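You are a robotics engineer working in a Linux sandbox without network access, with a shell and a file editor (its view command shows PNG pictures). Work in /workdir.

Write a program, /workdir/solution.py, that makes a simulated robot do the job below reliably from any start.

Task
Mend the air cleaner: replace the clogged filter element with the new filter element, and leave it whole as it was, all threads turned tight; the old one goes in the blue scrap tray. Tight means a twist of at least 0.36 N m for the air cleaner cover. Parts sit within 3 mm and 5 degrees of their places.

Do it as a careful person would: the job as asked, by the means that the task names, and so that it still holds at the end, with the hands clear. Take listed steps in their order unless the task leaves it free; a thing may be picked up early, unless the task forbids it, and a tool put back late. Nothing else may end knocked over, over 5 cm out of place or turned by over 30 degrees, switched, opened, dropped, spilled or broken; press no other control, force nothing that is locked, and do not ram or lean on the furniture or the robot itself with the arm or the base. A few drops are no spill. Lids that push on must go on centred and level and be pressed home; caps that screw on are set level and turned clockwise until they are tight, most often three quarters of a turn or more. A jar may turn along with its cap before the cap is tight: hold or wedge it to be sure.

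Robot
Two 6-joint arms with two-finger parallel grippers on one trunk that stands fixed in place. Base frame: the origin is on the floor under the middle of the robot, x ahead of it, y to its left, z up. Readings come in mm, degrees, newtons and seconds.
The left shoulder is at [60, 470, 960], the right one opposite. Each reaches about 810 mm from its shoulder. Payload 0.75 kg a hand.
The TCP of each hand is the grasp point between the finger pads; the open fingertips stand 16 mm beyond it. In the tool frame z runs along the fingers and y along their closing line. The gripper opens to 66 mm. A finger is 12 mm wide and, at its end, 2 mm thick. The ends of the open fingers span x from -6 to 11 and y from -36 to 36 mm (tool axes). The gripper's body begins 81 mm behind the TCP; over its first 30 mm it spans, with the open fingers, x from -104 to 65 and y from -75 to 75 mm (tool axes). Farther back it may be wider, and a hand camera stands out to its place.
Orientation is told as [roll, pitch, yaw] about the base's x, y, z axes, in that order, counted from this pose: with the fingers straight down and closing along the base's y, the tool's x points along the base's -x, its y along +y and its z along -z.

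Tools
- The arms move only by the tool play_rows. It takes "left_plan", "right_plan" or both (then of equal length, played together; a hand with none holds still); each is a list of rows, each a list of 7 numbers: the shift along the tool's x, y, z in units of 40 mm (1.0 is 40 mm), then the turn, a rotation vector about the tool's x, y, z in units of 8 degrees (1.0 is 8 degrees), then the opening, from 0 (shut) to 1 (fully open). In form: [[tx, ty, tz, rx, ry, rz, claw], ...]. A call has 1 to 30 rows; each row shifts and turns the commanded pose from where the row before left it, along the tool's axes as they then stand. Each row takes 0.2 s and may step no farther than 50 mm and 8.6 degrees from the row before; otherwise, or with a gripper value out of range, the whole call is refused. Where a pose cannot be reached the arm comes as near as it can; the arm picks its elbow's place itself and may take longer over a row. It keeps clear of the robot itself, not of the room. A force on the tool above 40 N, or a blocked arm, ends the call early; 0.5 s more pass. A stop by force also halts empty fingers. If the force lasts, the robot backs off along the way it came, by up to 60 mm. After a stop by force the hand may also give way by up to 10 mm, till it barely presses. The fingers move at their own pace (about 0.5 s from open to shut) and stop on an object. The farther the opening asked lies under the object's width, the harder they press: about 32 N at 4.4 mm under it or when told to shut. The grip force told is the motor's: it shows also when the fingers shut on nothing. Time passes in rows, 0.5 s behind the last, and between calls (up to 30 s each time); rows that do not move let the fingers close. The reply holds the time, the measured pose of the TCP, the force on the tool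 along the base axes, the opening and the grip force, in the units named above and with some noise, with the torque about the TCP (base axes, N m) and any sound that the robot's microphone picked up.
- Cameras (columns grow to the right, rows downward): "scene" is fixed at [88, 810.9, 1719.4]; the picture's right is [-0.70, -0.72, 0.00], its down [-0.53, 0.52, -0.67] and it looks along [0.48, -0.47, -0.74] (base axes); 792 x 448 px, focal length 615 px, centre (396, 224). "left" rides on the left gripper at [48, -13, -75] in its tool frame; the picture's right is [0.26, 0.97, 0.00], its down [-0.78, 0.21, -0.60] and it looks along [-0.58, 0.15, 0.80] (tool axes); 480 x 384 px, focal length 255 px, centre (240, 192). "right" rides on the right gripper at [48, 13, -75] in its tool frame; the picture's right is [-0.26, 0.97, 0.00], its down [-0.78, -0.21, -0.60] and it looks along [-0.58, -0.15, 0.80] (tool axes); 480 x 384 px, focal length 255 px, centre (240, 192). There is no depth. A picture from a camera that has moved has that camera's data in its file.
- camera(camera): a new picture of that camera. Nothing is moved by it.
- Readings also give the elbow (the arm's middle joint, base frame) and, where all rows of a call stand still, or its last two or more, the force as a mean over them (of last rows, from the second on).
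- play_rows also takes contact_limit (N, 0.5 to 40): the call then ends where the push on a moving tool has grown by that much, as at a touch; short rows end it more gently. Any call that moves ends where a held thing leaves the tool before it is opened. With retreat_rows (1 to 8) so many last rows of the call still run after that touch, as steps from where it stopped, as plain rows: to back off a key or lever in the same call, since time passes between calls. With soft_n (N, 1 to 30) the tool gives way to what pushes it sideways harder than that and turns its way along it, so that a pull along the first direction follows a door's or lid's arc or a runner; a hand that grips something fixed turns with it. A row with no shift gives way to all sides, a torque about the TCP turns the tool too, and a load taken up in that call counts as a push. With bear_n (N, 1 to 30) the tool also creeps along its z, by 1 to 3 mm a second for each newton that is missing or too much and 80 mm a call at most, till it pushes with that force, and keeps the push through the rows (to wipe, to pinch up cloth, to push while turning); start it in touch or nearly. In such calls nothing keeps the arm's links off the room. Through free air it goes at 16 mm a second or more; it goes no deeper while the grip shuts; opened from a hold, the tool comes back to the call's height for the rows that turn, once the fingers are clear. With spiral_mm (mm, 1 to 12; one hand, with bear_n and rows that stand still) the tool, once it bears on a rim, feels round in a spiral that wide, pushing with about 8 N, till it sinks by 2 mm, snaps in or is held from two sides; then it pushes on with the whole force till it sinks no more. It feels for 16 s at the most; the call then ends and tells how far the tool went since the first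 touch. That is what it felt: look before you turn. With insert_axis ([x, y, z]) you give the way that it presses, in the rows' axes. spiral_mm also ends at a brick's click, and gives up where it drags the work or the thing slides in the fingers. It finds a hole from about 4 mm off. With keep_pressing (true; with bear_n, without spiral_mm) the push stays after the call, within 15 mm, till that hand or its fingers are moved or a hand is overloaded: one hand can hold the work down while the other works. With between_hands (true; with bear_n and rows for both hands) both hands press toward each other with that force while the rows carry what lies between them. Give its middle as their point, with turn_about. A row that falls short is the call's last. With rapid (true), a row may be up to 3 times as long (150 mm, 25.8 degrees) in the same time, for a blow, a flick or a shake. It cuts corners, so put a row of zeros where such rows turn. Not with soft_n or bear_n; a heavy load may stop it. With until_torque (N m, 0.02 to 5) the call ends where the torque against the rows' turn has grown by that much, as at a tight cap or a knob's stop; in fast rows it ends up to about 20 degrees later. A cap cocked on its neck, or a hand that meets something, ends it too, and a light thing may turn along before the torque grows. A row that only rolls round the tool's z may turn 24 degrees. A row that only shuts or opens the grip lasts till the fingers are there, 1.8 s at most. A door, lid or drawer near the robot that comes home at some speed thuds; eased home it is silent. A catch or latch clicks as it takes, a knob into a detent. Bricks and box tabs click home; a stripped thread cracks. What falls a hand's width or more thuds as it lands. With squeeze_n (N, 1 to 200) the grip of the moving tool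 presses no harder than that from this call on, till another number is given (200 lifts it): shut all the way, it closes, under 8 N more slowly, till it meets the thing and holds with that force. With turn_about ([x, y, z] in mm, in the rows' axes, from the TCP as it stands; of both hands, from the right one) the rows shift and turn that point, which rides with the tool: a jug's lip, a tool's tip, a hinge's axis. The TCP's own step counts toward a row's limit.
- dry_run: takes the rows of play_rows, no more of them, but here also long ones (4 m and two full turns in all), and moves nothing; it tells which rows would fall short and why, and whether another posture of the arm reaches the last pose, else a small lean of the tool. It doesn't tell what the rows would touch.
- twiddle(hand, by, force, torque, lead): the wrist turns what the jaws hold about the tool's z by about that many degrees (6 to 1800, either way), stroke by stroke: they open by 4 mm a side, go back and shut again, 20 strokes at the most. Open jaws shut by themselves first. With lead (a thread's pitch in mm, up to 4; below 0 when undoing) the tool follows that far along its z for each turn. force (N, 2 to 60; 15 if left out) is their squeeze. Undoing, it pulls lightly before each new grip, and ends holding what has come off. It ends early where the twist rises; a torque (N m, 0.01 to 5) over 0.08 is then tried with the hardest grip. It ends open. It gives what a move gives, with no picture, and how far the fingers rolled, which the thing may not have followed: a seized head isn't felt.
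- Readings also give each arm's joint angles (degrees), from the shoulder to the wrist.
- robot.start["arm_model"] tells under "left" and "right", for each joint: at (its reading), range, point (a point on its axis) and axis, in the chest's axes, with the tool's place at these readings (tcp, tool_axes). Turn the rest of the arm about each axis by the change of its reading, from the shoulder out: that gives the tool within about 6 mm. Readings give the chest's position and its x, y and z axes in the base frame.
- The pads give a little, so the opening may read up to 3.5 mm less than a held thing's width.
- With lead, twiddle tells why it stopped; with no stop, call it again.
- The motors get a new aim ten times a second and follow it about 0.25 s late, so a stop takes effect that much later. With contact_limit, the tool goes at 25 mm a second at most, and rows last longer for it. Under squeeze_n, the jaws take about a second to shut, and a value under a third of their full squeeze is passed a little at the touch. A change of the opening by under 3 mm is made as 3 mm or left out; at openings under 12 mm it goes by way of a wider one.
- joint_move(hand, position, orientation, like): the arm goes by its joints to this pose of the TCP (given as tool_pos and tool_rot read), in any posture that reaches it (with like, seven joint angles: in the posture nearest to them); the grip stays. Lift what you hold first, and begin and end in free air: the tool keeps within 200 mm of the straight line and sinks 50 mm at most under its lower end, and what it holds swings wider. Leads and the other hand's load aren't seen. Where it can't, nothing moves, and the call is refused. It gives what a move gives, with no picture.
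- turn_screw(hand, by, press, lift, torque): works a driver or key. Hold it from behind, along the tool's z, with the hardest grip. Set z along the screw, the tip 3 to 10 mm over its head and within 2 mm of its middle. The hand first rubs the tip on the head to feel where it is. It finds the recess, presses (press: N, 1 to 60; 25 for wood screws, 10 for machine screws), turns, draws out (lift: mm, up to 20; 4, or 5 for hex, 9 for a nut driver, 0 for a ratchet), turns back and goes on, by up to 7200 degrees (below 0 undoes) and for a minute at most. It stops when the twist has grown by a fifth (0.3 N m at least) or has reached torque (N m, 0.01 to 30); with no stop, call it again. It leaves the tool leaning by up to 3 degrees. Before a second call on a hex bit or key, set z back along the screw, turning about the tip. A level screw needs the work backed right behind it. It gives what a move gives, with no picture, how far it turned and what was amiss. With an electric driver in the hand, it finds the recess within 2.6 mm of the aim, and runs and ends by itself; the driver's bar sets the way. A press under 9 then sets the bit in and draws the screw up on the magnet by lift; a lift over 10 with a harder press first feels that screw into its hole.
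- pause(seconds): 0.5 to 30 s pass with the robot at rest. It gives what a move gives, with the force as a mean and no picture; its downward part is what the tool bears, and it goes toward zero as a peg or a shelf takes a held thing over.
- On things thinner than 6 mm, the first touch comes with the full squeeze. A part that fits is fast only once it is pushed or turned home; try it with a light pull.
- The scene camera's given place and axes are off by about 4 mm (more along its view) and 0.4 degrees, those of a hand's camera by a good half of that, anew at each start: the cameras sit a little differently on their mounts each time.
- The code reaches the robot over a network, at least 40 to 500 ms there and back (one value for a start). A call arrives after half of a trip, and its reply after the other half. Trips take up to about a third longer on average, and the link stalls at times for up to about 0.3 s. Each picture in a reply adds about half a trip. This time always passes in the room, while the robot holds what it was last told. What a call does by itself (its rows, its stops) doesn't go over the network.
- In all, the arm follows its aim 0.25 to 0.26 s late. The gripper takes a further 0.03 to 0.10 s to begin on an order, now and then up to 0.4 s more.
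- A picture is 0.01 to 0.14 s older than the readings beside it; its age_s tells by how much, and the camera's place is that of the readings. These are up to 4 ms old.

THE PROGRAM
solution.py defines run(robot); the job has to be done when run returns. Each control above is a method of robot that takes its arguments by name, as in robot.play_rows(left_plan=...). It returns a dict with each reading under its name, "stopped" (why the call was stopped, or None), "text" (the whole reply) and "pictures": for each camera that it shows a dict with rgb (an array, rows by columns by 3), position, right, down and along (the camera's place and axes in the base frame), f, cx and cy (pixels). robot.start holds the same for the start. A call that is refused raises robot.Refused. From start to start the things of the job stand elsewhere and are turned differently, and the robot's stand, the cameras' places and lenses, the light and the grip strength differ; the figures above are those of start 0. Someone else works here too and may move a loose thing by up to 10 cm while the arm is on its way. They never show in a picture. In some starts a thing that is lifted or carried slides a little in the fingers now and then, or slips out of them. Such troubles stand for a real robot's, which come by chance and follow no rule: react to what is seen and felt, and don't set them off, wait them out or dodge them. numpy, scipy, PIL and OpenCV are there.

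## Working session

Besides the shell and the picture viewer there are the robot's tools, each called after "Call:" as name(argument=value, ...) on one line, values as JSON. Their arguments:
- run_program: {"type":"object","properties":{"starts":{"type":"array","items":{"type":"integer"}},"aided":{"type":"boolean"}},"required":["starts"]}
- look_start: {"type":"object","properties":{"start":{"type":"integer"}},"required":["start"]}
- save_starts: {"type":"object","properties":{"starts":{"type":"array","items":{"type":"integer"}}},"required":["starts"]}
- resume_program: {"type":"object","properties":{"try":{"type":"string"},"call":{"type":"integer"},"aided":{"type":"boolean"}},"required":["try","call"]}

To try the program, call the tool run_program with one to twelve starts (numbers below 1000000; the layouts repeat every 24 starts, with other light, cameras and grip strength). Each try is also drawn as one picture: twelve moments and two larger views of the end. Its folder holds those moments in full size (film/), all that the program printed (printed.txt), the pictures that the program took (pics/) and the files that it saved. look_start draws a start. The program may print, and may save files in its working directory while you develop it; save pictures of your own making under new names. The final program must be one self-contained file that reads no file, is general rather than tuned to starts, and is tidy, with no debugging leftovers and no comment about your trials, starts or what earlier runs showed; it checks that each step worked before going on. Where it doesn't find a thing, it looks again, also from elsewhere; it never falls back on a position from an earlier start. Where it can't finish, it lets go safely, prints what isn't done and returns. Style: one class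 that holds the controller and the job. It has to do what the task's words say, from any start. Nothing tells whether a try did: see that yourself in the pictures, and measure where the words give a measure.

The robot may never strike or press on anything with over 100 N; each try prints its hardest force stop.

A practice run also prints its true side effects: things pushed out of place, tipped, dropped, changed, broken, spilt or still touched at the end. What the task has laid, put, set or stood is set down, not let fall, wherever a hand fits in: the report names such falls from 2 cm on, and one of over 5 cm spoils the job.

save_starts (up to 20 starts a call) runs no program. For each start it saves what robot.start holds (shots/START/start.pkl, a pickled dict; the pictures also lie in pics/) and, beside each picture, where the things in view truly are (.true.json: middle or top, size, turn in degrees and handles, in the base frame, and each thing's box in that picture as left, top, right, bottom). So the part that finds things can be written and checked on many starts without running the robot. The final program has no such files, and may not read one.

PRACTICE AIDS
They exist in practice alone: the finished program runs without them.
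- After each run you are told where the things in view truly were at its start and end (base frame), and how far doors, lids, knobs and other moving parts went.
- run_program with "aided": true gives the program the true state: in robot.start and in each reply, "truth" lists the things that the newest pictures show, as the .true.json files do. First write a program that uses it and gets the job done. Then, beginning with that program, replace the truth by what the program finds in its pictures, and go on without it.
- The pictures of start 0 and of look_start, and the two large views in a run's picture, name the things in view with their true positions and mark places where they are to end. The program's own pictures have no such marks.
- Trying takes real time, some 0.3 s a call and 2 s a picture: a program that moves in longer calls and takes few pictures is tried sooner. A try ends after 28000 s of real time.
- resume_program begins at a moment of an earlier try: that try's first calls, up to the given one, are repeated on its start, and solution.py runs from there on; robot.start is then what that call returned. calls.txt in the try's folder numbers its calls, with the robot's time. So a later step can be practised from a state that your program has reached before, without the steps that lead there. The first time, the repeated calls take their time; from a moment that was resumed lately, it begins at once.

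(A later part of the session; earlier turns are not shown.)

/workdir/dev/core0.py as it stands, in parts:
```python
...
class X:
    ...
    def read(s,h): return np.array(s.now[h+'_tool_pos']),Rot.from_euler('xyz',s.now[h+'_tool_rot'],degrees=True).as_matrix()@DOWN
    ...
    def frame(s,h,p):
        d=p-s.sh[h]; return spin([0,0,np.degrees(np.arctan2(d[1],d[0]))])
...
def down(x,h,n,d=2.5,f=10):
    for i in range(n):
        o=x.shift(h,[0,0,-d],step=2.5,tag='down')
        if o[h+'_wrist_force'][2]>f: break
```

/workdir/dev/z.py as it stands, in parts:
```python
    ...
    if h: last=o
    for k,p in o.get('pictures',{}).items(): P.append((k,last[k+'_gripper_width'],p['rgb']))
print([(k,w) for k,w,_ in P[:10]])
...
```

View /workdir/dev/a.jpg

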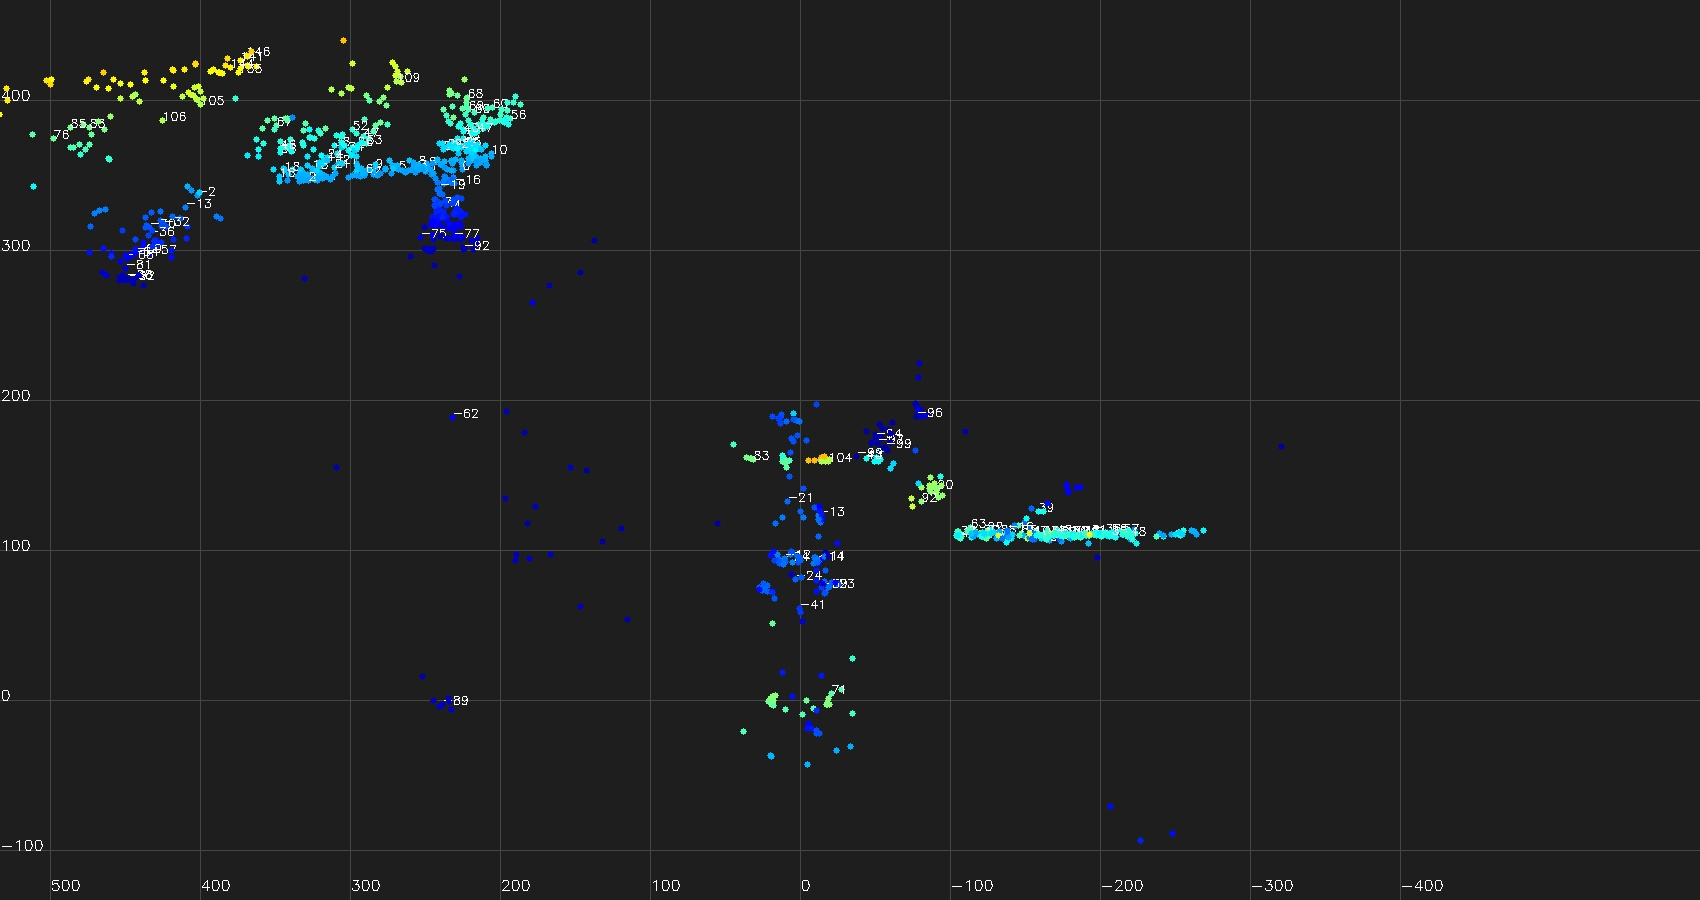

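```bash
mkdir -p /workdir/dev/parts; cd /workdir/dev/parts; cat > a_head.py <<'E'
"""Replace the filter element of an engine's air cleaner with a two-armed robot.

Both arms first calibrate their readings by looking at the cover from several sides. The
nearer arm unscrews the cover and stands it aside, the clogged element goes to the scrap
tray, the new one onto the seat, and the cover is screwed back on to a measured twist.

Lengths are in mm and angles in degrees. A pose is a 4 x 4 matrix in the base frame unless
said otherwise; a thing's pose has its origin in the middle of its underside.
"""
from types import SimpleNamespace as Record

import cv2
import numpy as np
from numpy.linalg import inv, norm
from scipy.optimize import least_squares
from scipy.spatial.transform import Rotation

X, Y, Z = np.eye(3)
DOWN = np.diag([-1.0, 1.0, -1.0, 1.0])

# The robot.
SHOULDER = np.array([60.0, 470.0, 960.0])
UPPER_ARM, FOREARM, HAND = 305.94, 300.0, 200.0
REACH = 595.0
OPENING = 66.0
FINGER = np.array([[9, 0, 16], [0, 0, 16], [-26, 4, -74], [17, 35, -35], [30, 24, -57],
                   [4, 29, -73], [17, 7, -79]], float)
# Likely errors of the six joint readings, the camera's place and the camera's axes.
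DOUBT = np.array([1.2, 0.8, 0.8, 2.0, 3.0, 2.0, 1.5, 1.5, 1.5, 0.25, 0.25, 0.25])
TRIM_LIMIT = np.array([15.0, 15.0, 24.0, 4.0, 4.0, 4.0])

# The machine, measured from the underside of the cover when it is screwed down.
BENCH_HEIGHT = 740.0
SEAT_HEIGHT = 113.0
ELEMENT_SEAT = -1.0
STUD_TOP = 71.0
WING_GRIP = 90.0
ELEMENT_GRIP = 46.0
# Boxes as (front, back, right, left, top): intake pipe, fan, shroud and cylinder.
ENGINE = [(0, 200, -28, 28, 15), (108, 500, -285, -80, 150), (130, 500, -335, -30, 190),
          (158, 500, -40, 60, 190)]
BACKDROP = (190, 600, -320, 700, 330)
TIGHT = 0.36

# Weights of log red, green and blue that tell a colour from the wood, whatever the light.
RED = np.float32([1.0, -1.5, 0.5])
BLUE = np.float32([-0.5, 0.0, 0.5])


def pose(shift=(0, 0, 0), turn=(0, 0, 0)):
    """The poses with these origins and rotation vectors; both may be stacked."""
    shift, turn = np.broadcast_arrays(np.asarray(shift, float), np.asarray(turn, float))
    out = np.zeros(shift.shape[:-1] + (4, 4))
    axes = Rotation.from_rotvec(np.radians(turn).reshape(-1, 3)).as_matrix()
    out[..., :3, :3] = axes.reshape(shift.shape[:-1] + (3, 3))
    out[..., :3, 3] = shift
    out[..., 3, 3] = 1
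    return out


def along(axis, length):
    return pose(shift=np.multiply.outer(length, axis))


def about(axis, angle):
    return pose(turn=np.multiply.outer(angle, axis))


def origin(poses):
    return poses[..., :3, 3]


def turn_of(poses):
    axes = poses[..., :3, :3]
    turns = Rotation.from_matrix(axes.reshape(-1, 3, 3)).as_rotvec(degrees=True)
    return turns.reshape(axes.shape[:-1])


def apply(poses, points):
    return points @ np.swapaxes(poses[..., :3, :3], -1, -2) + poses[..., None, :3, 3]


def nudged(start, change):
    """A pose shifted by change[:3] and turned about its own origin by change[3:]."""
    out = pose(turn=change[3:]) @ start
    out[..., :3, 3] = origin(start) + change[:3]
    return out


def offset(goal, start):
    """The change that nudges start to goal."""
    return np.r_[origin(goal) - origin(start), turn_of(goal @ inv(start))]


def unit(vectors):
    return vectors / norm(vectors, axis=-1, keepdims=True)


def grid(*axes):
    return np.stack(np.meshgrid(*axes, indexing="ij"), -1).reshape(-1, len(axes)).astype(float)


class AirCleanerJob:
    """Drives the arms, finds the parts and does the job."""

    def __init__(self, robot):
        self.robot = robot
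        self.readings = robot.start
        self.arms = [self.make_arm("left", 1), self.make_arm("right", -1)]
        self.cover = Record(name="cover", edges=self.cover_edges(), colour=RED, radius=41,
                            height=66, yaws=np.arange(0, 180, 20), width=11.3, squeeze=200)
        self.old, self.new = (
            Record(name=name, edges=self.element_edges(), colour=RED, radius=29, height=62,
                   yaws=[0], width=56.5, squeeze=15)
            for name in ("clogged element", "new element"))
        self.tray = Record(name="scrap tray", edges=self.tray_edges(), colour=BLUE, radius=92,
                           height=30, yaws=np.arange(0, 180, 10))
        self.things = [self.cover, self.old, self.new, self.tray]
        for thing in self.things:
            thing.pose = None
        self.seat = None
        self.bench = BENCH_HEIGHT
        self.pictures = []
        self.sightings = []

    def make_arm(self, name, side):
        arm = Record(name=name, side=side, shoulder=SHOULDER * [1, side, 1], errors=np.zeros(12),
                     trim=np.zeros(6), claw=1.0, load=None, grasp=None)
        arm.command = arm.goal = self.reading(arm)
        arm.mount = inv(arm.command) @ self.stated_eye(self.robot.start["pictures"][name])
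        return arm

E
cat > b_shapes.py <<'E'
    # ------------------------------------------------------------------ shapes of the things
    # A shape is a table of points on edges: place, the normals of the two faces that meet
    # there, a rounding radius, and 1 if the thing's colour lies inside the edge or else -1.
    # A point is on the outline where the first face is seen and the second is not.

    @staticmethod
    def edge(places, seen, hidden, rounding=0, inside=1, both=True):
        places, seen, hidden = np.broadcast_arrays(places, seen, hidden)
        rest = np.tile([rounding, inside], (len(places), 1))
        rows = np.c_[places, seen, hidden, rest]
        return np.r_[rows, np.c_[places, hidden, seen, rest]] if both else rows

    @staticmethod
    def spokes(count, start=0.0):
        angles = np.radians(start + np.arange(count) * 360 / count)
        return np.c_[np.cos(angles), np.sin(angles), np.zeros(count)]

    def rim(self, radius, height, seen, hidden, count=61, **options):
        """A round edge between faces whose normals rise by the angles seen and hidden."""
        spokes = self.spokes(count)
        normals = [spokes * np.cos(a) + Z * np.sin(a) for a in np.radians([seen, hidden])]
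        return self.edge(radius * spokes + height * Z, *normals, **options)

    def box(self, low, high, spacing, **options):
        """The twelve edges of a box."""
        rows, ends, axes = [], np.array([low, high], float), np.eye(3)
        for i, j, k in ((0, 1, 2), (1, 2, 0), (2, 0, 1)):
            run = np.arange(low[i] + spacing / 2, high[i], spacing)[:, None] * axes[i]
            for a, b in grid([0, 1], [0, 1]).astype(int):
                places = run + ends[a, j] * axes[j] + ends[b, k] * axes[k]
                rows.append(self.edge(places, (2 * a - 1) * axes[j], (2 * b - 1) * axes[k],
                                      **options))
        return np.concatenate(rows)

    def cover_edges(self):
        wall = [self.edge(41 * self.spokes(36) + height * Z, self.spokes(36, -5),
                          self.spokes(36, 5)) for height in range(14, 60, 6)]
        wing = self.box((-18.8, -1.9, 75), (18.8, 1.9, 87), 2.5, rounding=4, inside=-1)
        on_hub = (np.abs(wing[:, 0]) < 11) & (wing[:, 2] < 76)
        return np.concatenate([self.rim(36, 66, 90, 51), self.rim(41, 62, 51, 0), *wall,
                               wing[~on_hub]])

    def element_edges(self):
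        top = np.concatenate([self.rim(29, 62, 90, 0), self.rim(29, 57.5, 0, -90, both=False),
                              self.rim(16, 62, 90, 180, count=31, both=False),
                              self.rim(16, 57.5, 180, 270, count=31, both=False)])
        bottom = top * np.r_[np.tile([1, 1, -1], 3), 1, 1]
        bottom[:, 2] += 62
        return np.r_[top, bottom]

    def tray_edges(self):
        rows = self.box((-74, -59, 0), (74, 59, 30), 12)
        return rows[(np.abs(rows[:, 0]) < 64) | (np.abs(rows[:, 1]) < 49)]

    def hull(self, thing):
        """Points round the top and the bottom of a thing, in its own frame."""
        ring = thing.radius * self.spokes(16)
        return np.r_[ring, ring + thing.height * Z]

E
cat > c_vision.py <<'E'
    # -------------------------------------------------------------------------------- seeing

    @staticmethod
    def stated_eye(shot):
        eye = pose(shot["position"])
        axes = np.transpose([shot["right"], shot["down"], shot["along"]])
        eye[:3, :3] = Rotation.from_matrix(axes).as_matrix()
        return eye

    def eye(self, picture):
        """Where the camera truly stood, by the present calibration."""
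        if picture.arm is None:
            return picture.stated
        return self.hand_eye(picture.arm, picture.joints, picture.arm.errors)

    def hand_eye(self, arm, joints, errors):
        return self.forward(arm, joints + errors[:6]) @ arm.mount @ pose(errors[6:9], errors[9:])

    @staticmethod
    def pixels(picture, points):
        """Columns and rows of points that are given in the camera's frame."""
        return points[..., :2] / np.maximum(points[..., 2:], 3) * picture.focal + picture.centre

    def photograph(self, arm=None):
        """A new picture from a hand's camera or, with no arm, from the fixed one."""
        camera = arm.name if arm else "scene"
        return self.develop(arm, self.robot.camera(camera=camera)["pictures"][camera])

    def develop(self, arm, shot):
        rgb = cv2.GaussianBlur(np.asarray(shot["rgb"], np.float32), (0, 0), 0.7) + 12
        picture = Record(arm=arm, rgb=rgb, focal=shot["f"], stated=self.stated_eye(shot),
                         centre=np.array([shot["cx"], shot["cy"]]) - 0.5,
                         blind=np.zeros(rgb.shape[:2], np.uint8))
        picture.blind[[0, -1]] = picture.blind[:, [0, -1]] = 1
        if arm:
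            picture.joints = self.inverse(arm, self.reading(arm))
            view = inv(arm.mount @ pose(arm.errors[6:9], arm.errors[9:]))
            for side in (-1, 1):
                finger = (FINGER + Y * self.width(arm) / 2) * [1, side, 1]
                self.blot(picture, picture.blind, apply(view, finger), 9)
        return picture

    def blot(self, picture, mask, points, margin):
        corners = cv2.convexHull(self.pixels(picture, points).round().astype(np.int32))
        cv2.fillConvexPoly(mask, corners, 1)
        cv2.polylines(mask, [corners], True, 1, 2 * margin + 1)

    def blind_spots(self, picture, thing):
        """The pixels in which the fingers or the other things may hide this thing."""
        mask, view = picture.blind.copy(), inv(self.eye(picture))
        arm = picture.arm
        if arm and arm.load and arm.load is not thing:
            held = view @ self.forward(arm, picture.joints + arm.errors[:6]) @ arm.grasp
            self.blot(picture, mask, apply(held, self.hull(arm.load)), 9)
        return mask

    @staticmethod
    def sample(image, pixels):
        height, width = image.shape[:2]
        pixels = np.clip(pixels + 0.5, 0, [width - 1, height - 1]).astype(np.int32)
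        return image[pixels[..., 1], pixels[..., 0]]

    @staticmethod
    def woody(rgb):
        logs = np.log(rgb)
        return ((logs @ BLUE < -0.17) & (logs @ RED > -0.06) & (logs @ RED < 0.2)
                & (rgb[..., 1] > 55))

    def tint(self, picture, colour):
        """How strongly each pixel shows a colour, with wood and greys near zero."""
        tint = np.log(picture.rgb) @ colour
        wood = tint[self.woody(picture.rgb)]
        floor = max(0.0, np.median(wood) - 0.02) if len(wood) else 0.0
        return np.maximum(tint - floor, 0)

    @staticmethod
    def on_outline(edges, axes, centres):
        """Which edge points lie on the outline, for each of some centres in a camera's frame."""
        places, seen, hidden = (edges[:, i:i + 3] @ axes.T for i in (0, 3, 6))
        return ((centres @ seen.T + np.sum(places * seen, 1) < 0)
                & (centres @ hidden.T + np.sum(places * hidden, 1) > 0))

    def search(self, picture, thing, places, turns, depth, count):
        """The few best poses of a thing, by the contrast across its outline at some depth."""
        view = inv(self.eye(picture))
        tint = self.tint(picture, thing.colour)
        tint[self.blind_spots(picture, thing) > 0] = np.nan
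        centres = apply(view, places).astype(np.float32)
        edges = thing.edges[::2]
        outward = unit(edges[:, 3:6] + edges[:, 6:9])
        surface = edges[:, :3] + edges[:, 9:10] * outward
        across = depth * edges[:, 10:] * outward
        scores = np.zeros((len(turns), len(places)))
        for score, turn in zip(scores, turns):
            axes = (view @ turn)[:3, :3]
            which, point = np.nonzero(self.on_outline(edges, axes, centres))
            inner, outer = (
                self.sample(tint, self.pixels(picture, centres[which] + (side @ axes.T)[point]))
                for side in (surface - across, surface + across))
            contrast = np.clip((inner - outer) / 0.15, -1, 1)
            weight = np.where(np.isnan(contrast), 0.3, 1)
            score[:] = (np.bincount(which, np.nan_to_num(contrast), len(places))
                        / (np.bincount(which, weight, len(places)) + 5))
        found = []
        while len(found) < count and scores.max() > 0.25:
            turn, place = np.unravel_index(scores.argmax(), scores.shape)
            found.append(pose(places[place]) @ turns[turn])
            scores[:, norm(places - places[place], axis=1) < 20] = 0
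        return found

    @staticmethod
    def find_edges(picture, colour, pixels, normals, reach):
        """How far along its normal each pixel lies from the end of a colour, and how clearly."""
        steps = np.arange(-reach - 3, reach + 3.01, 0.5)
        lines = (pixels[:, None] + steps[:, None] * normals[:, None]).astype(np.float32)
        rgb = cv2.remap(picture.rgb, lines[..., 0], lines[..., 1], cv2.INTER_LINEAR,
                        borderMode=cv2.BORDER_REPLICATE)
        tint = np.log(rgb) @ colour
        drop = (tint[:, 2:-10] + tint[:, 4:-8] - tint[:, 8:-4] - tint[:, 10:-2]) / 2
        drop *= tint[:, 2:-10] > 0.1
        best = np.argmax(np.minimum(drop, 0.3 + drop / 10)
                         * np.exp(-0.5 * (steps[6:-6] / reach) ** 2), 1)
        rows = np.arange(len(pixels))
        mix = np.sum(rgb * (colour / rgb[rows, best + 11])[:, None], 2)
        window = best[:, None] + np.arange(1, 10)
        slope = (mix[:, :-2] - mix[:, 2:])[rows[:, None], window]
        slope = np.maximum(slope - 0.5 * slope.max(1, keepdims=True), 0) + 1e-9
        return np.sum(slope * steps[window + 1], 1) / slope.sum(1), drop[rows, best]

    def fit(self, picture, thing, guess, lean_doubt):
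        """Fit a thing's outline to the picture. The result is in the camera's frame."""
        start = seen = inv(self.eye(picture)) @ guess
        blind = self.blind_spots(picture, thing)
        distance = norm(apply(start, np.array([[0, 0, thing.height]])))
        widest = np.clip(6 * picture.focal / distance, 3, 22)
        axis = np.outer(start[:3, 2], start[:3, 2])
        prior = np.diag([30.0 ** -2] * 3 + [0.0] * 3 + [0.3 ** -2])
        prior[3:6, 3:6] = (np.eye(3) - axis) / lean_doubt ** 2 + axis / 15 ** 2
        swell = 0.0
        for reach in np.geomspace(widest, 2, 7):
            edges = thing.edges[self.on_outline(thing.edges, seen[:3, :3], origin(seen)[None])[0]]
            points = apply(seen, edges[:, :3])
            first, second = edges[:, 3:6] @ seen[:3, :3].T, edges[:, 6:9] @ seen[:3, :3].T
            outward = unit(np.cross(points, np.cross(first, second)))
            outward *= np.sign(np.sum(outward * (first + second), 1))[:, None]
            points += edges[:, 9:10] * outward
            outward *= edges[:, 10:]
            pixels, normals = self.pixels(picture, points), unit(outward[:, :2])
            free = self.sample(blind, pixels) == 0
            if free.sum() < 15:
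                return None
            points, outward = points[free], outward[free]
            miss, clarity = self.find_edges(picture, thing.colour, pixels[free], normals[free],
                                            reach)
            scale = picture.focal / points[:, 2] / norm(outward[:, :2], axis=1)
            levers = np.radians(np.cross(points - origin(seen), outward))
            slopes = np.c_[np.c_[outward, levers] * scale[:, None], np.ones(len(points))]
            moved, step = np.r_[offset(seen, start), swell], np.zeros(7)
            for _ in range(4):
                rest = miss - swell - slopes @ step
                weight = (clarity > 0.06) / (1 + (rest / max(0.6, reach / 3)) ** 2)
                certainty = slopes.T @ (weight[:, None] * slopes) + prior
                step = np.linalg.solve(certainty,
                                       slopes.T @ (weight * (miss - swell)) - prior @ moved)
            seen, swell = nudged(seen, step[:6]), swell + step[6]
        good = (clarity > 0.06) & (np.abs(rest) < 1.2)
        return Record(picture=picture, seen=seen, pose=self.eye(picture) @ seen,
                      spread=inv(certainty)[:6, :6], match=good.mean(),
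                      shown=good.sum() / len(edges), count=good.sum())

    def spot(self, picture, thing, places, turns, depth=4.0, lean_doubt=2.0):
        """The best sighting of a thing at one of these places, or None."""
        fits = [self.fit(picture, thing, guess, lean_doubt)
                for guess in self.search(picture, thing, places, turns, depth, 3)]
        fits = [fit for fit in fits if fit and fit.match > 0.62 and fit.shown > 0.3]
        return max(fits, key=lambda fit: fit.match + fit.shown, default=None)

E
cat > d_arm.py <<'E'
    # ------------------------------------------------------------------------------ the arms

    @staticmethod
    def forward(arm, joints):
        """The tool's pose for the angles of waist, shoulder, elbow and the three wrist joints."""
        waist, shoulder, elbow, twist, pitch, roll = np.moveaxis(joints, -1, 0)
        return (pose(arm.shoulder) @ about(Z, waist) @ about(-Y, shoulder) @ along(X, UPPER_ARM)
                @ about(Y, elbow) @ along(X, FOREARM) @ about(X, twist) @ about(Y, pitch)
                @ about(X, roll) @ along(X, HAND) @ about(-Y, 90) @ DOWN)

    @staticmethod
    def wrist(arm, tools):
        """From the shoulder to the wrist."""
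        return origin(tools) - HAND * tools[..., :3, 2] - arm.shoulder

    def inverse(self, arm, tools):
        """The joint angles for tool poses; beyond its reach the arm is nearly stretched."""
        wrist = self.wrist(arm, tools)
        waist = np.degrees(np.arctan2(wrist[..., 1], wrist[..., 0]))
        rise = np.degrees(np.arctan2(wrist[..., 2], norm(wrist[..., :2], axis=-1)))
        span = np.clip(norm(wrist, axis=-1), 50, UPPER_ARM + FOREARM - 1.5)
        above, below = (np.degrees(np.arccos((a * a + span * span - b * b) / (2 * a * span)))
                        for a, b in ((UPPER_ARM, FOREARM), (FOREARM, UPPER_ARM)))
        rest = about(Y, rise - below) @ about(-Z, waist) @ tools @ DOWN @ about(Y, 90)
        wrist_joints = np.degrees([np.arctan2(rest[..., 1, 0], -rest[..., 2, 0]),
                                   np.arccos(np.clip(rest[..., 0, 0], -1, 1)),
                                   np.arctan2(rest[..., 0, 1], rest[..., 0, 2])])
        return np.stack([waist, rise + above, above + below, *wrist_joints], -1)

    def reading(self, arm):
        tool = pose(self.readings[f"{arm.name}_tool_pos"])
        tool[:3, :3] = Rotation.from_euler("xyz", self.readings[f"{arm.name}_tool_rot"],
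                                           degrees=True).as_matrix()
        return tool @ DOWN

    def tool(self, arm):
        """Where the tool truly is."""
        return self.forward(arm, self.inverse(arm, self.reading(arm)) + arm.errors[:6])

    def width(self, arm):
        return self.readings[f"{arm.name}_gripper_width"]

    def upward_force(self, arm):
        return self.readings[f"{arm.name}_wrist_force"][2]

    def play(self, arm, commands, **options):
        """Send a row for each commanded pose. Tells why the arm stopped early, if it did."""
        for first in range(0, len(commands), 30):
            path = np.concatenate([[arm.command], commands[first:first + 30]])
            steps = inv(path[:-1]) @ path[1:]
            rows = np.c_[origin(steps) / 40, turn_of(steps) / 8, np.full(len(steps), arm.claw)]
            self.readings = self.robot.play_rows(**{f"{arm.name}_plan": rows.tolist()}, **options)
            arm.command = path[-1]
            if self.readings["stopped"]:
                parts = np.linspace(0, 1, 11)[:, None, None]
                path = (path[:-1] @ pose(parts * origin(steps), parts * turn_of(steps)))
                path = path.reshape(-1, 4, 4)
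                apart = inv(self.reading(arm)) @ path
                distance = norm(origin(apart), axis=1) + 3 * norm(turn_of(apart), axis=1)
                arm.command = path[distance.argmin()]
                arm.goal, arm.trim = self.tool(arm), np.zeros(6)
                return self.readings["stopped"]
        return None

    def drive(self, arm, goals, pace, rest=0):
        """Move by the joints through true tool poses, at so many mm a row at most."""
        corners = np.r_[[self.inverse(arm, arm.command)],
                        self.inverse(arm, nudged(np.array(goals), arm.trim)) - arm.errors[:6]]
        joints = np.concatenate([np.linspace(a, b, 20) for a, b in zip(corners, corners[1:])])
        path = self.forward(arm, joints)
        steps = inv(path[:-1]) @ path[1:]
        times = np.maximum(norm(origin(steps), axis=1) / pace, norm(turn_of(steps), axis=1) / 7.5)
        times = np.r_[0, np.cumsum(times + 1e-6)]
        ticks = np.linspace(0, times[-1], int(times[-1]) + 2)[1:]
        ticks = np.r_[ticks, np.full(rest, times[-1])]
        joints = np.transpose([np.interp(ticks, times, joint) for joint in joints.T])
        arm.goal = goals[-1]
        stopped = self.play(arm, self.forward(arm, joints))
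        self.check_load(arm)
        if stopped:
            raise RuntimeError(f"the {arm.name} arm was stopped: {stopped}")

    def check_load(self, arm):
        """Notice from the opening that a held thing has gone."""
        thing = arm.load
        if thing and self.width(arm) < thing.width - 7:
            arm.load = thing.pose = None
            raise RuntimeError(f"the {thing.name} slipped out of the {arm.name} hand")

    def guide(self, arm, goal, pace=6.0, lift_gain=0.7):
        """A short move, with the command trimmed by what the soft joints last fell short."""
        miss = offset(arm.goal, self.tool(arm))
        gain = np.array([0.7, 0.7, lift_gain * (abs(miss[2]) > 2), 0.6, 0.6, 0.6])
        arm.trim = np.clip(arm.trim + gain * miss, -TRIM_LIMIT, TRIM_LIMIT)
        self.drive(arm, [goal], pace)

    def settle(self, arm, goal, tolerance, height_tolerance=4.0):
        for _ in range(6):
            miss = offset(goal, self.tool(arm))
            if (norm(miss[:2]) < tolerance and abs(miss[2]) < height_tolerance
                    and norm(miss[3:]) < 1):
                return
            self.guide(arm, goal)

    def slide(self, arm, goal, step=10.0):
        """Go straight to a pose in guided steps."""
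        start = arm.goal
        change = offset(goal, start)
        count = int(norm(change[:3]) / step) + 1
        for part in np.arange(1, count + 1) / count:
            self.guide(arm, nudged(start, part * change))

    def roll(self, arm, angle, pace=20.0, **options):
        """Turn the tool about its own axis, clockwise as seen from above."""
        count = int(abs(angle) / pace) + 1
        arm.goal = arm.goal @ about(Z, angle)
        return self.play(arm, arm.command @ about(Z, np.arange(1, count + 1) * angle / count),
                         **options)

    def shut(self, arm, thing):
        """Close the fingers and tell whether they found the thing."""
        arm.claw = 0.0
        self.play(arm, [arm.command], squeeze_n=thing.squeeze)
        return abs(self.width(arm) - thing.width) < 3.5

    def open(self, arm):
        arm.claw, arm.load = 1.0, None
        self.play(arm, [arm.command], squeeze_n=200)

E
cat > /workdir/dev/tv.py <<'E'
import sys,pickle,json,time,glob,numpy as np,cv2
src=''.join(open(f).read() for f in sorted(glob.glob('/workdir/dev/parts/[a-z]_*.py')))
exec(compile(src,'all','exec'))
np.set_printoptions(precision=1,suppress=True,linewidth=200)
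def job(n):
    return AirCleanerJob(Record(start=pickle.load(open(f'/workdir/shots/{n}/start.pkl','rb'))))
def truth(n):
    T={}
    for c in('scene','left','right'):
        for t in json.load(open(f'/workdir/shots/{n}/pics/000_{c}.true.json'))['things']: T[t['name']]=t
    return {k:np.r_[T[v]['centre'][:2],z] for k,v,z in(('cover','air cleaner cover',853),('new','new filter element',740),('tray','blue scrap tray',740))}
def draw(J,pic,items,size=None):
    im=np.clip(pic.rgb-12,0,255).astype(np.uint8)[:,:,::-1].copy()
    for th,seen in items:
        e=th.edges[J.on_outline(th.edges,seen[:3,:3],origin(seen)[None])[0]]
        P=apply(seen,e[:,:3]); a,b=e[:,3:6]@seen[:3,:3].T,e[:,6:9]@seen[:3,:3].T
        o=unit(np.cross(P,np.cross(a,b))); o*=np.sign(np.sum(o*(a+b),1))[:,None]; u=J.pixels(pic,P+e[:,9:10]*o)
        for p,bl in zip(u,J.sample(pic.blind,u)): cv2.circle(im,tuple(np.clip(p.round(),-999,999).astype(int)),1 if not bl else 0,(0,255,0) if not bl else (255,0,255),-1)
    return im
E
cat > /workdir/dev/t.py <<'E'
exec(open('/workdir/dev/tv.py').read())
for n in range(int(sys.argv[1]),int(sys.argv[2])):
    J=job(n); T=truth(n); o=[]
    for arm in(None,*J.arms):
        pic=J.develop(arm,J.robot.start['pictures'][arm.name if arm else 'scene'])
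        for k,z,d in(('cover',853,7),('new',740,5),('tray',740,10)):
            th=getattr(J,k); t=time.time()
            f=J.spot(pic,th,grid(np.arange(200,680,d),np.arange(-520,520,d),[z]),about(Z,th.yaws),depth=d*.8,lean_doubt=3)
            o.append('%-34s'%('%s %s %.2f %.2f'%(k[0],(origin(f.pose)-T[k]).round().astype(int),f.match,f.shown) if f else '-'))
    print(n,*o,'%.1f'%(time.time()-t),flush=True)
E
cd /workdir; (OMP_NUM_THREADS=1 python dev/t.py 0 6 > /tmp/o1 & OMP_NUM_THREADS=1 python dev/t.py 6 12 > /tmp/o2; wait); cat /tmp/o1 /tmp/o2 | sed 's/  */ /g'
```

```text
0 c [ 0 -13 -23] 0.95 0.95 n [-14 12 1] 0.89 0.89 t [ -6 -4 -11] 1.00 1.00 c [21 4 5] 1.00 0.84 - t [21 8 16] 1.00 0.86 - - - 0.2
1 c [ -1 -9 -11] 0.77 0.77 n [-18 12 3] 0.83 0.83 t [-15 4 7] 1.00 1.00 c [ 2 -25 1] 0.87 0.38 - t [ 15 -24 5] 0.97 0.86 - n [ 3 15 0] 0.83 0.83 - 0.2
2 - n [-1 2 12] 0.85 0.85 t [-3 6 24] 1.00 1.00 - n [20 -4 2] 0.93 0.31 t [19 -5 2] 1.00 1.00 c [ 1 6 -1] 0.95 0.71 - - 0.2
3 c [ 8 -3 -10] 0.80 0.80 n [ 3 21 6] 0.93 0.93 t [ 3 4 -4] 1.00 1.00 - n [-5 20 -3] 0.92 0.92 t [ 2 18 9] 1.00 0.94 - n [-42 16 5] 0.95 0.95 - 0.2
4 c [-12 8 -14] 0.87 0.87 n [-19 -6 0] 0.88 0.88 t [-22 -4 5] 1.00 1.00 c [0 7 0] 1.00 0.56 - t [-11 10 -3] 1.00 0.69 - - - 0.2
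5 c [ 1 6 -12] 0.67 0.67 n [-4 -3 -5] 0.95 0.95 - - - t [-3 15 7] 1.00 1.00 - n [ 0 8 -4] 0.87 0.87 - 0.2
6 c [-12 -7 -11] 0.93 0.93 n [-22 7 5] 0.89 0.89 t [-12 -3 -7] 1.00 1.00 - - t [-16 -6 3] 1.00 1.00 - n [ 5 -19 2] 0.93 0.93 - 0.2
7 c [ 2 -17 -15] 0.85 0.85 n [-22 3 4] 0.82 0.82 t [-20 2 10] 0.72 0.72 - n [12 44 -7] 0.97 0.49 t [15 32 8] 1.00 1.00 - n [-5 14 -1] 0.87 0.87 - 0.2
8 c [ 6 -9 -13] 0.94 0.94 - t [ 0 5 -3] 1.00 1.00 c [-23 2 -4] 1.00 0.84 - t [-20 1 0] 1.00 1.00 - n [9 6 3] 0.87 0.87 - 0.2
9 c [15 1 0] 1.00 1.00 n [10 6 10] 0.93 0.93 - c [-21 -9 7] 0.95 0.72 - t [-14 -15 3] 1.00 1.00 - n [ 1 -12 6] 0.85 0.85 t [ 0 -4 -18] 1.00 0.44 0.2
10 c [ -4 -14 -14] 0.90 0.90 n [-3 1 -2] 0.80 0.80 t [-5 7 12] 1.00 1.00 - - t [18 -1 9] 1.00 1.00 c [ 23 27 -42] 0.87 0.40 n [29 0 -2] 0.89 0.89 - 0.2
11 c [ 4 -3 -1] 0.86 0.86 - t [ 6 -3 -3] 1.00 1.00 c [-27 -26 11] 0.99 0.90 - t [-36 -36 -3] 0.97 0.97 - n [ 12 -14 2] 0.83 0.83 t [ 36 -36 0] 0.81 0.36 0.2
```

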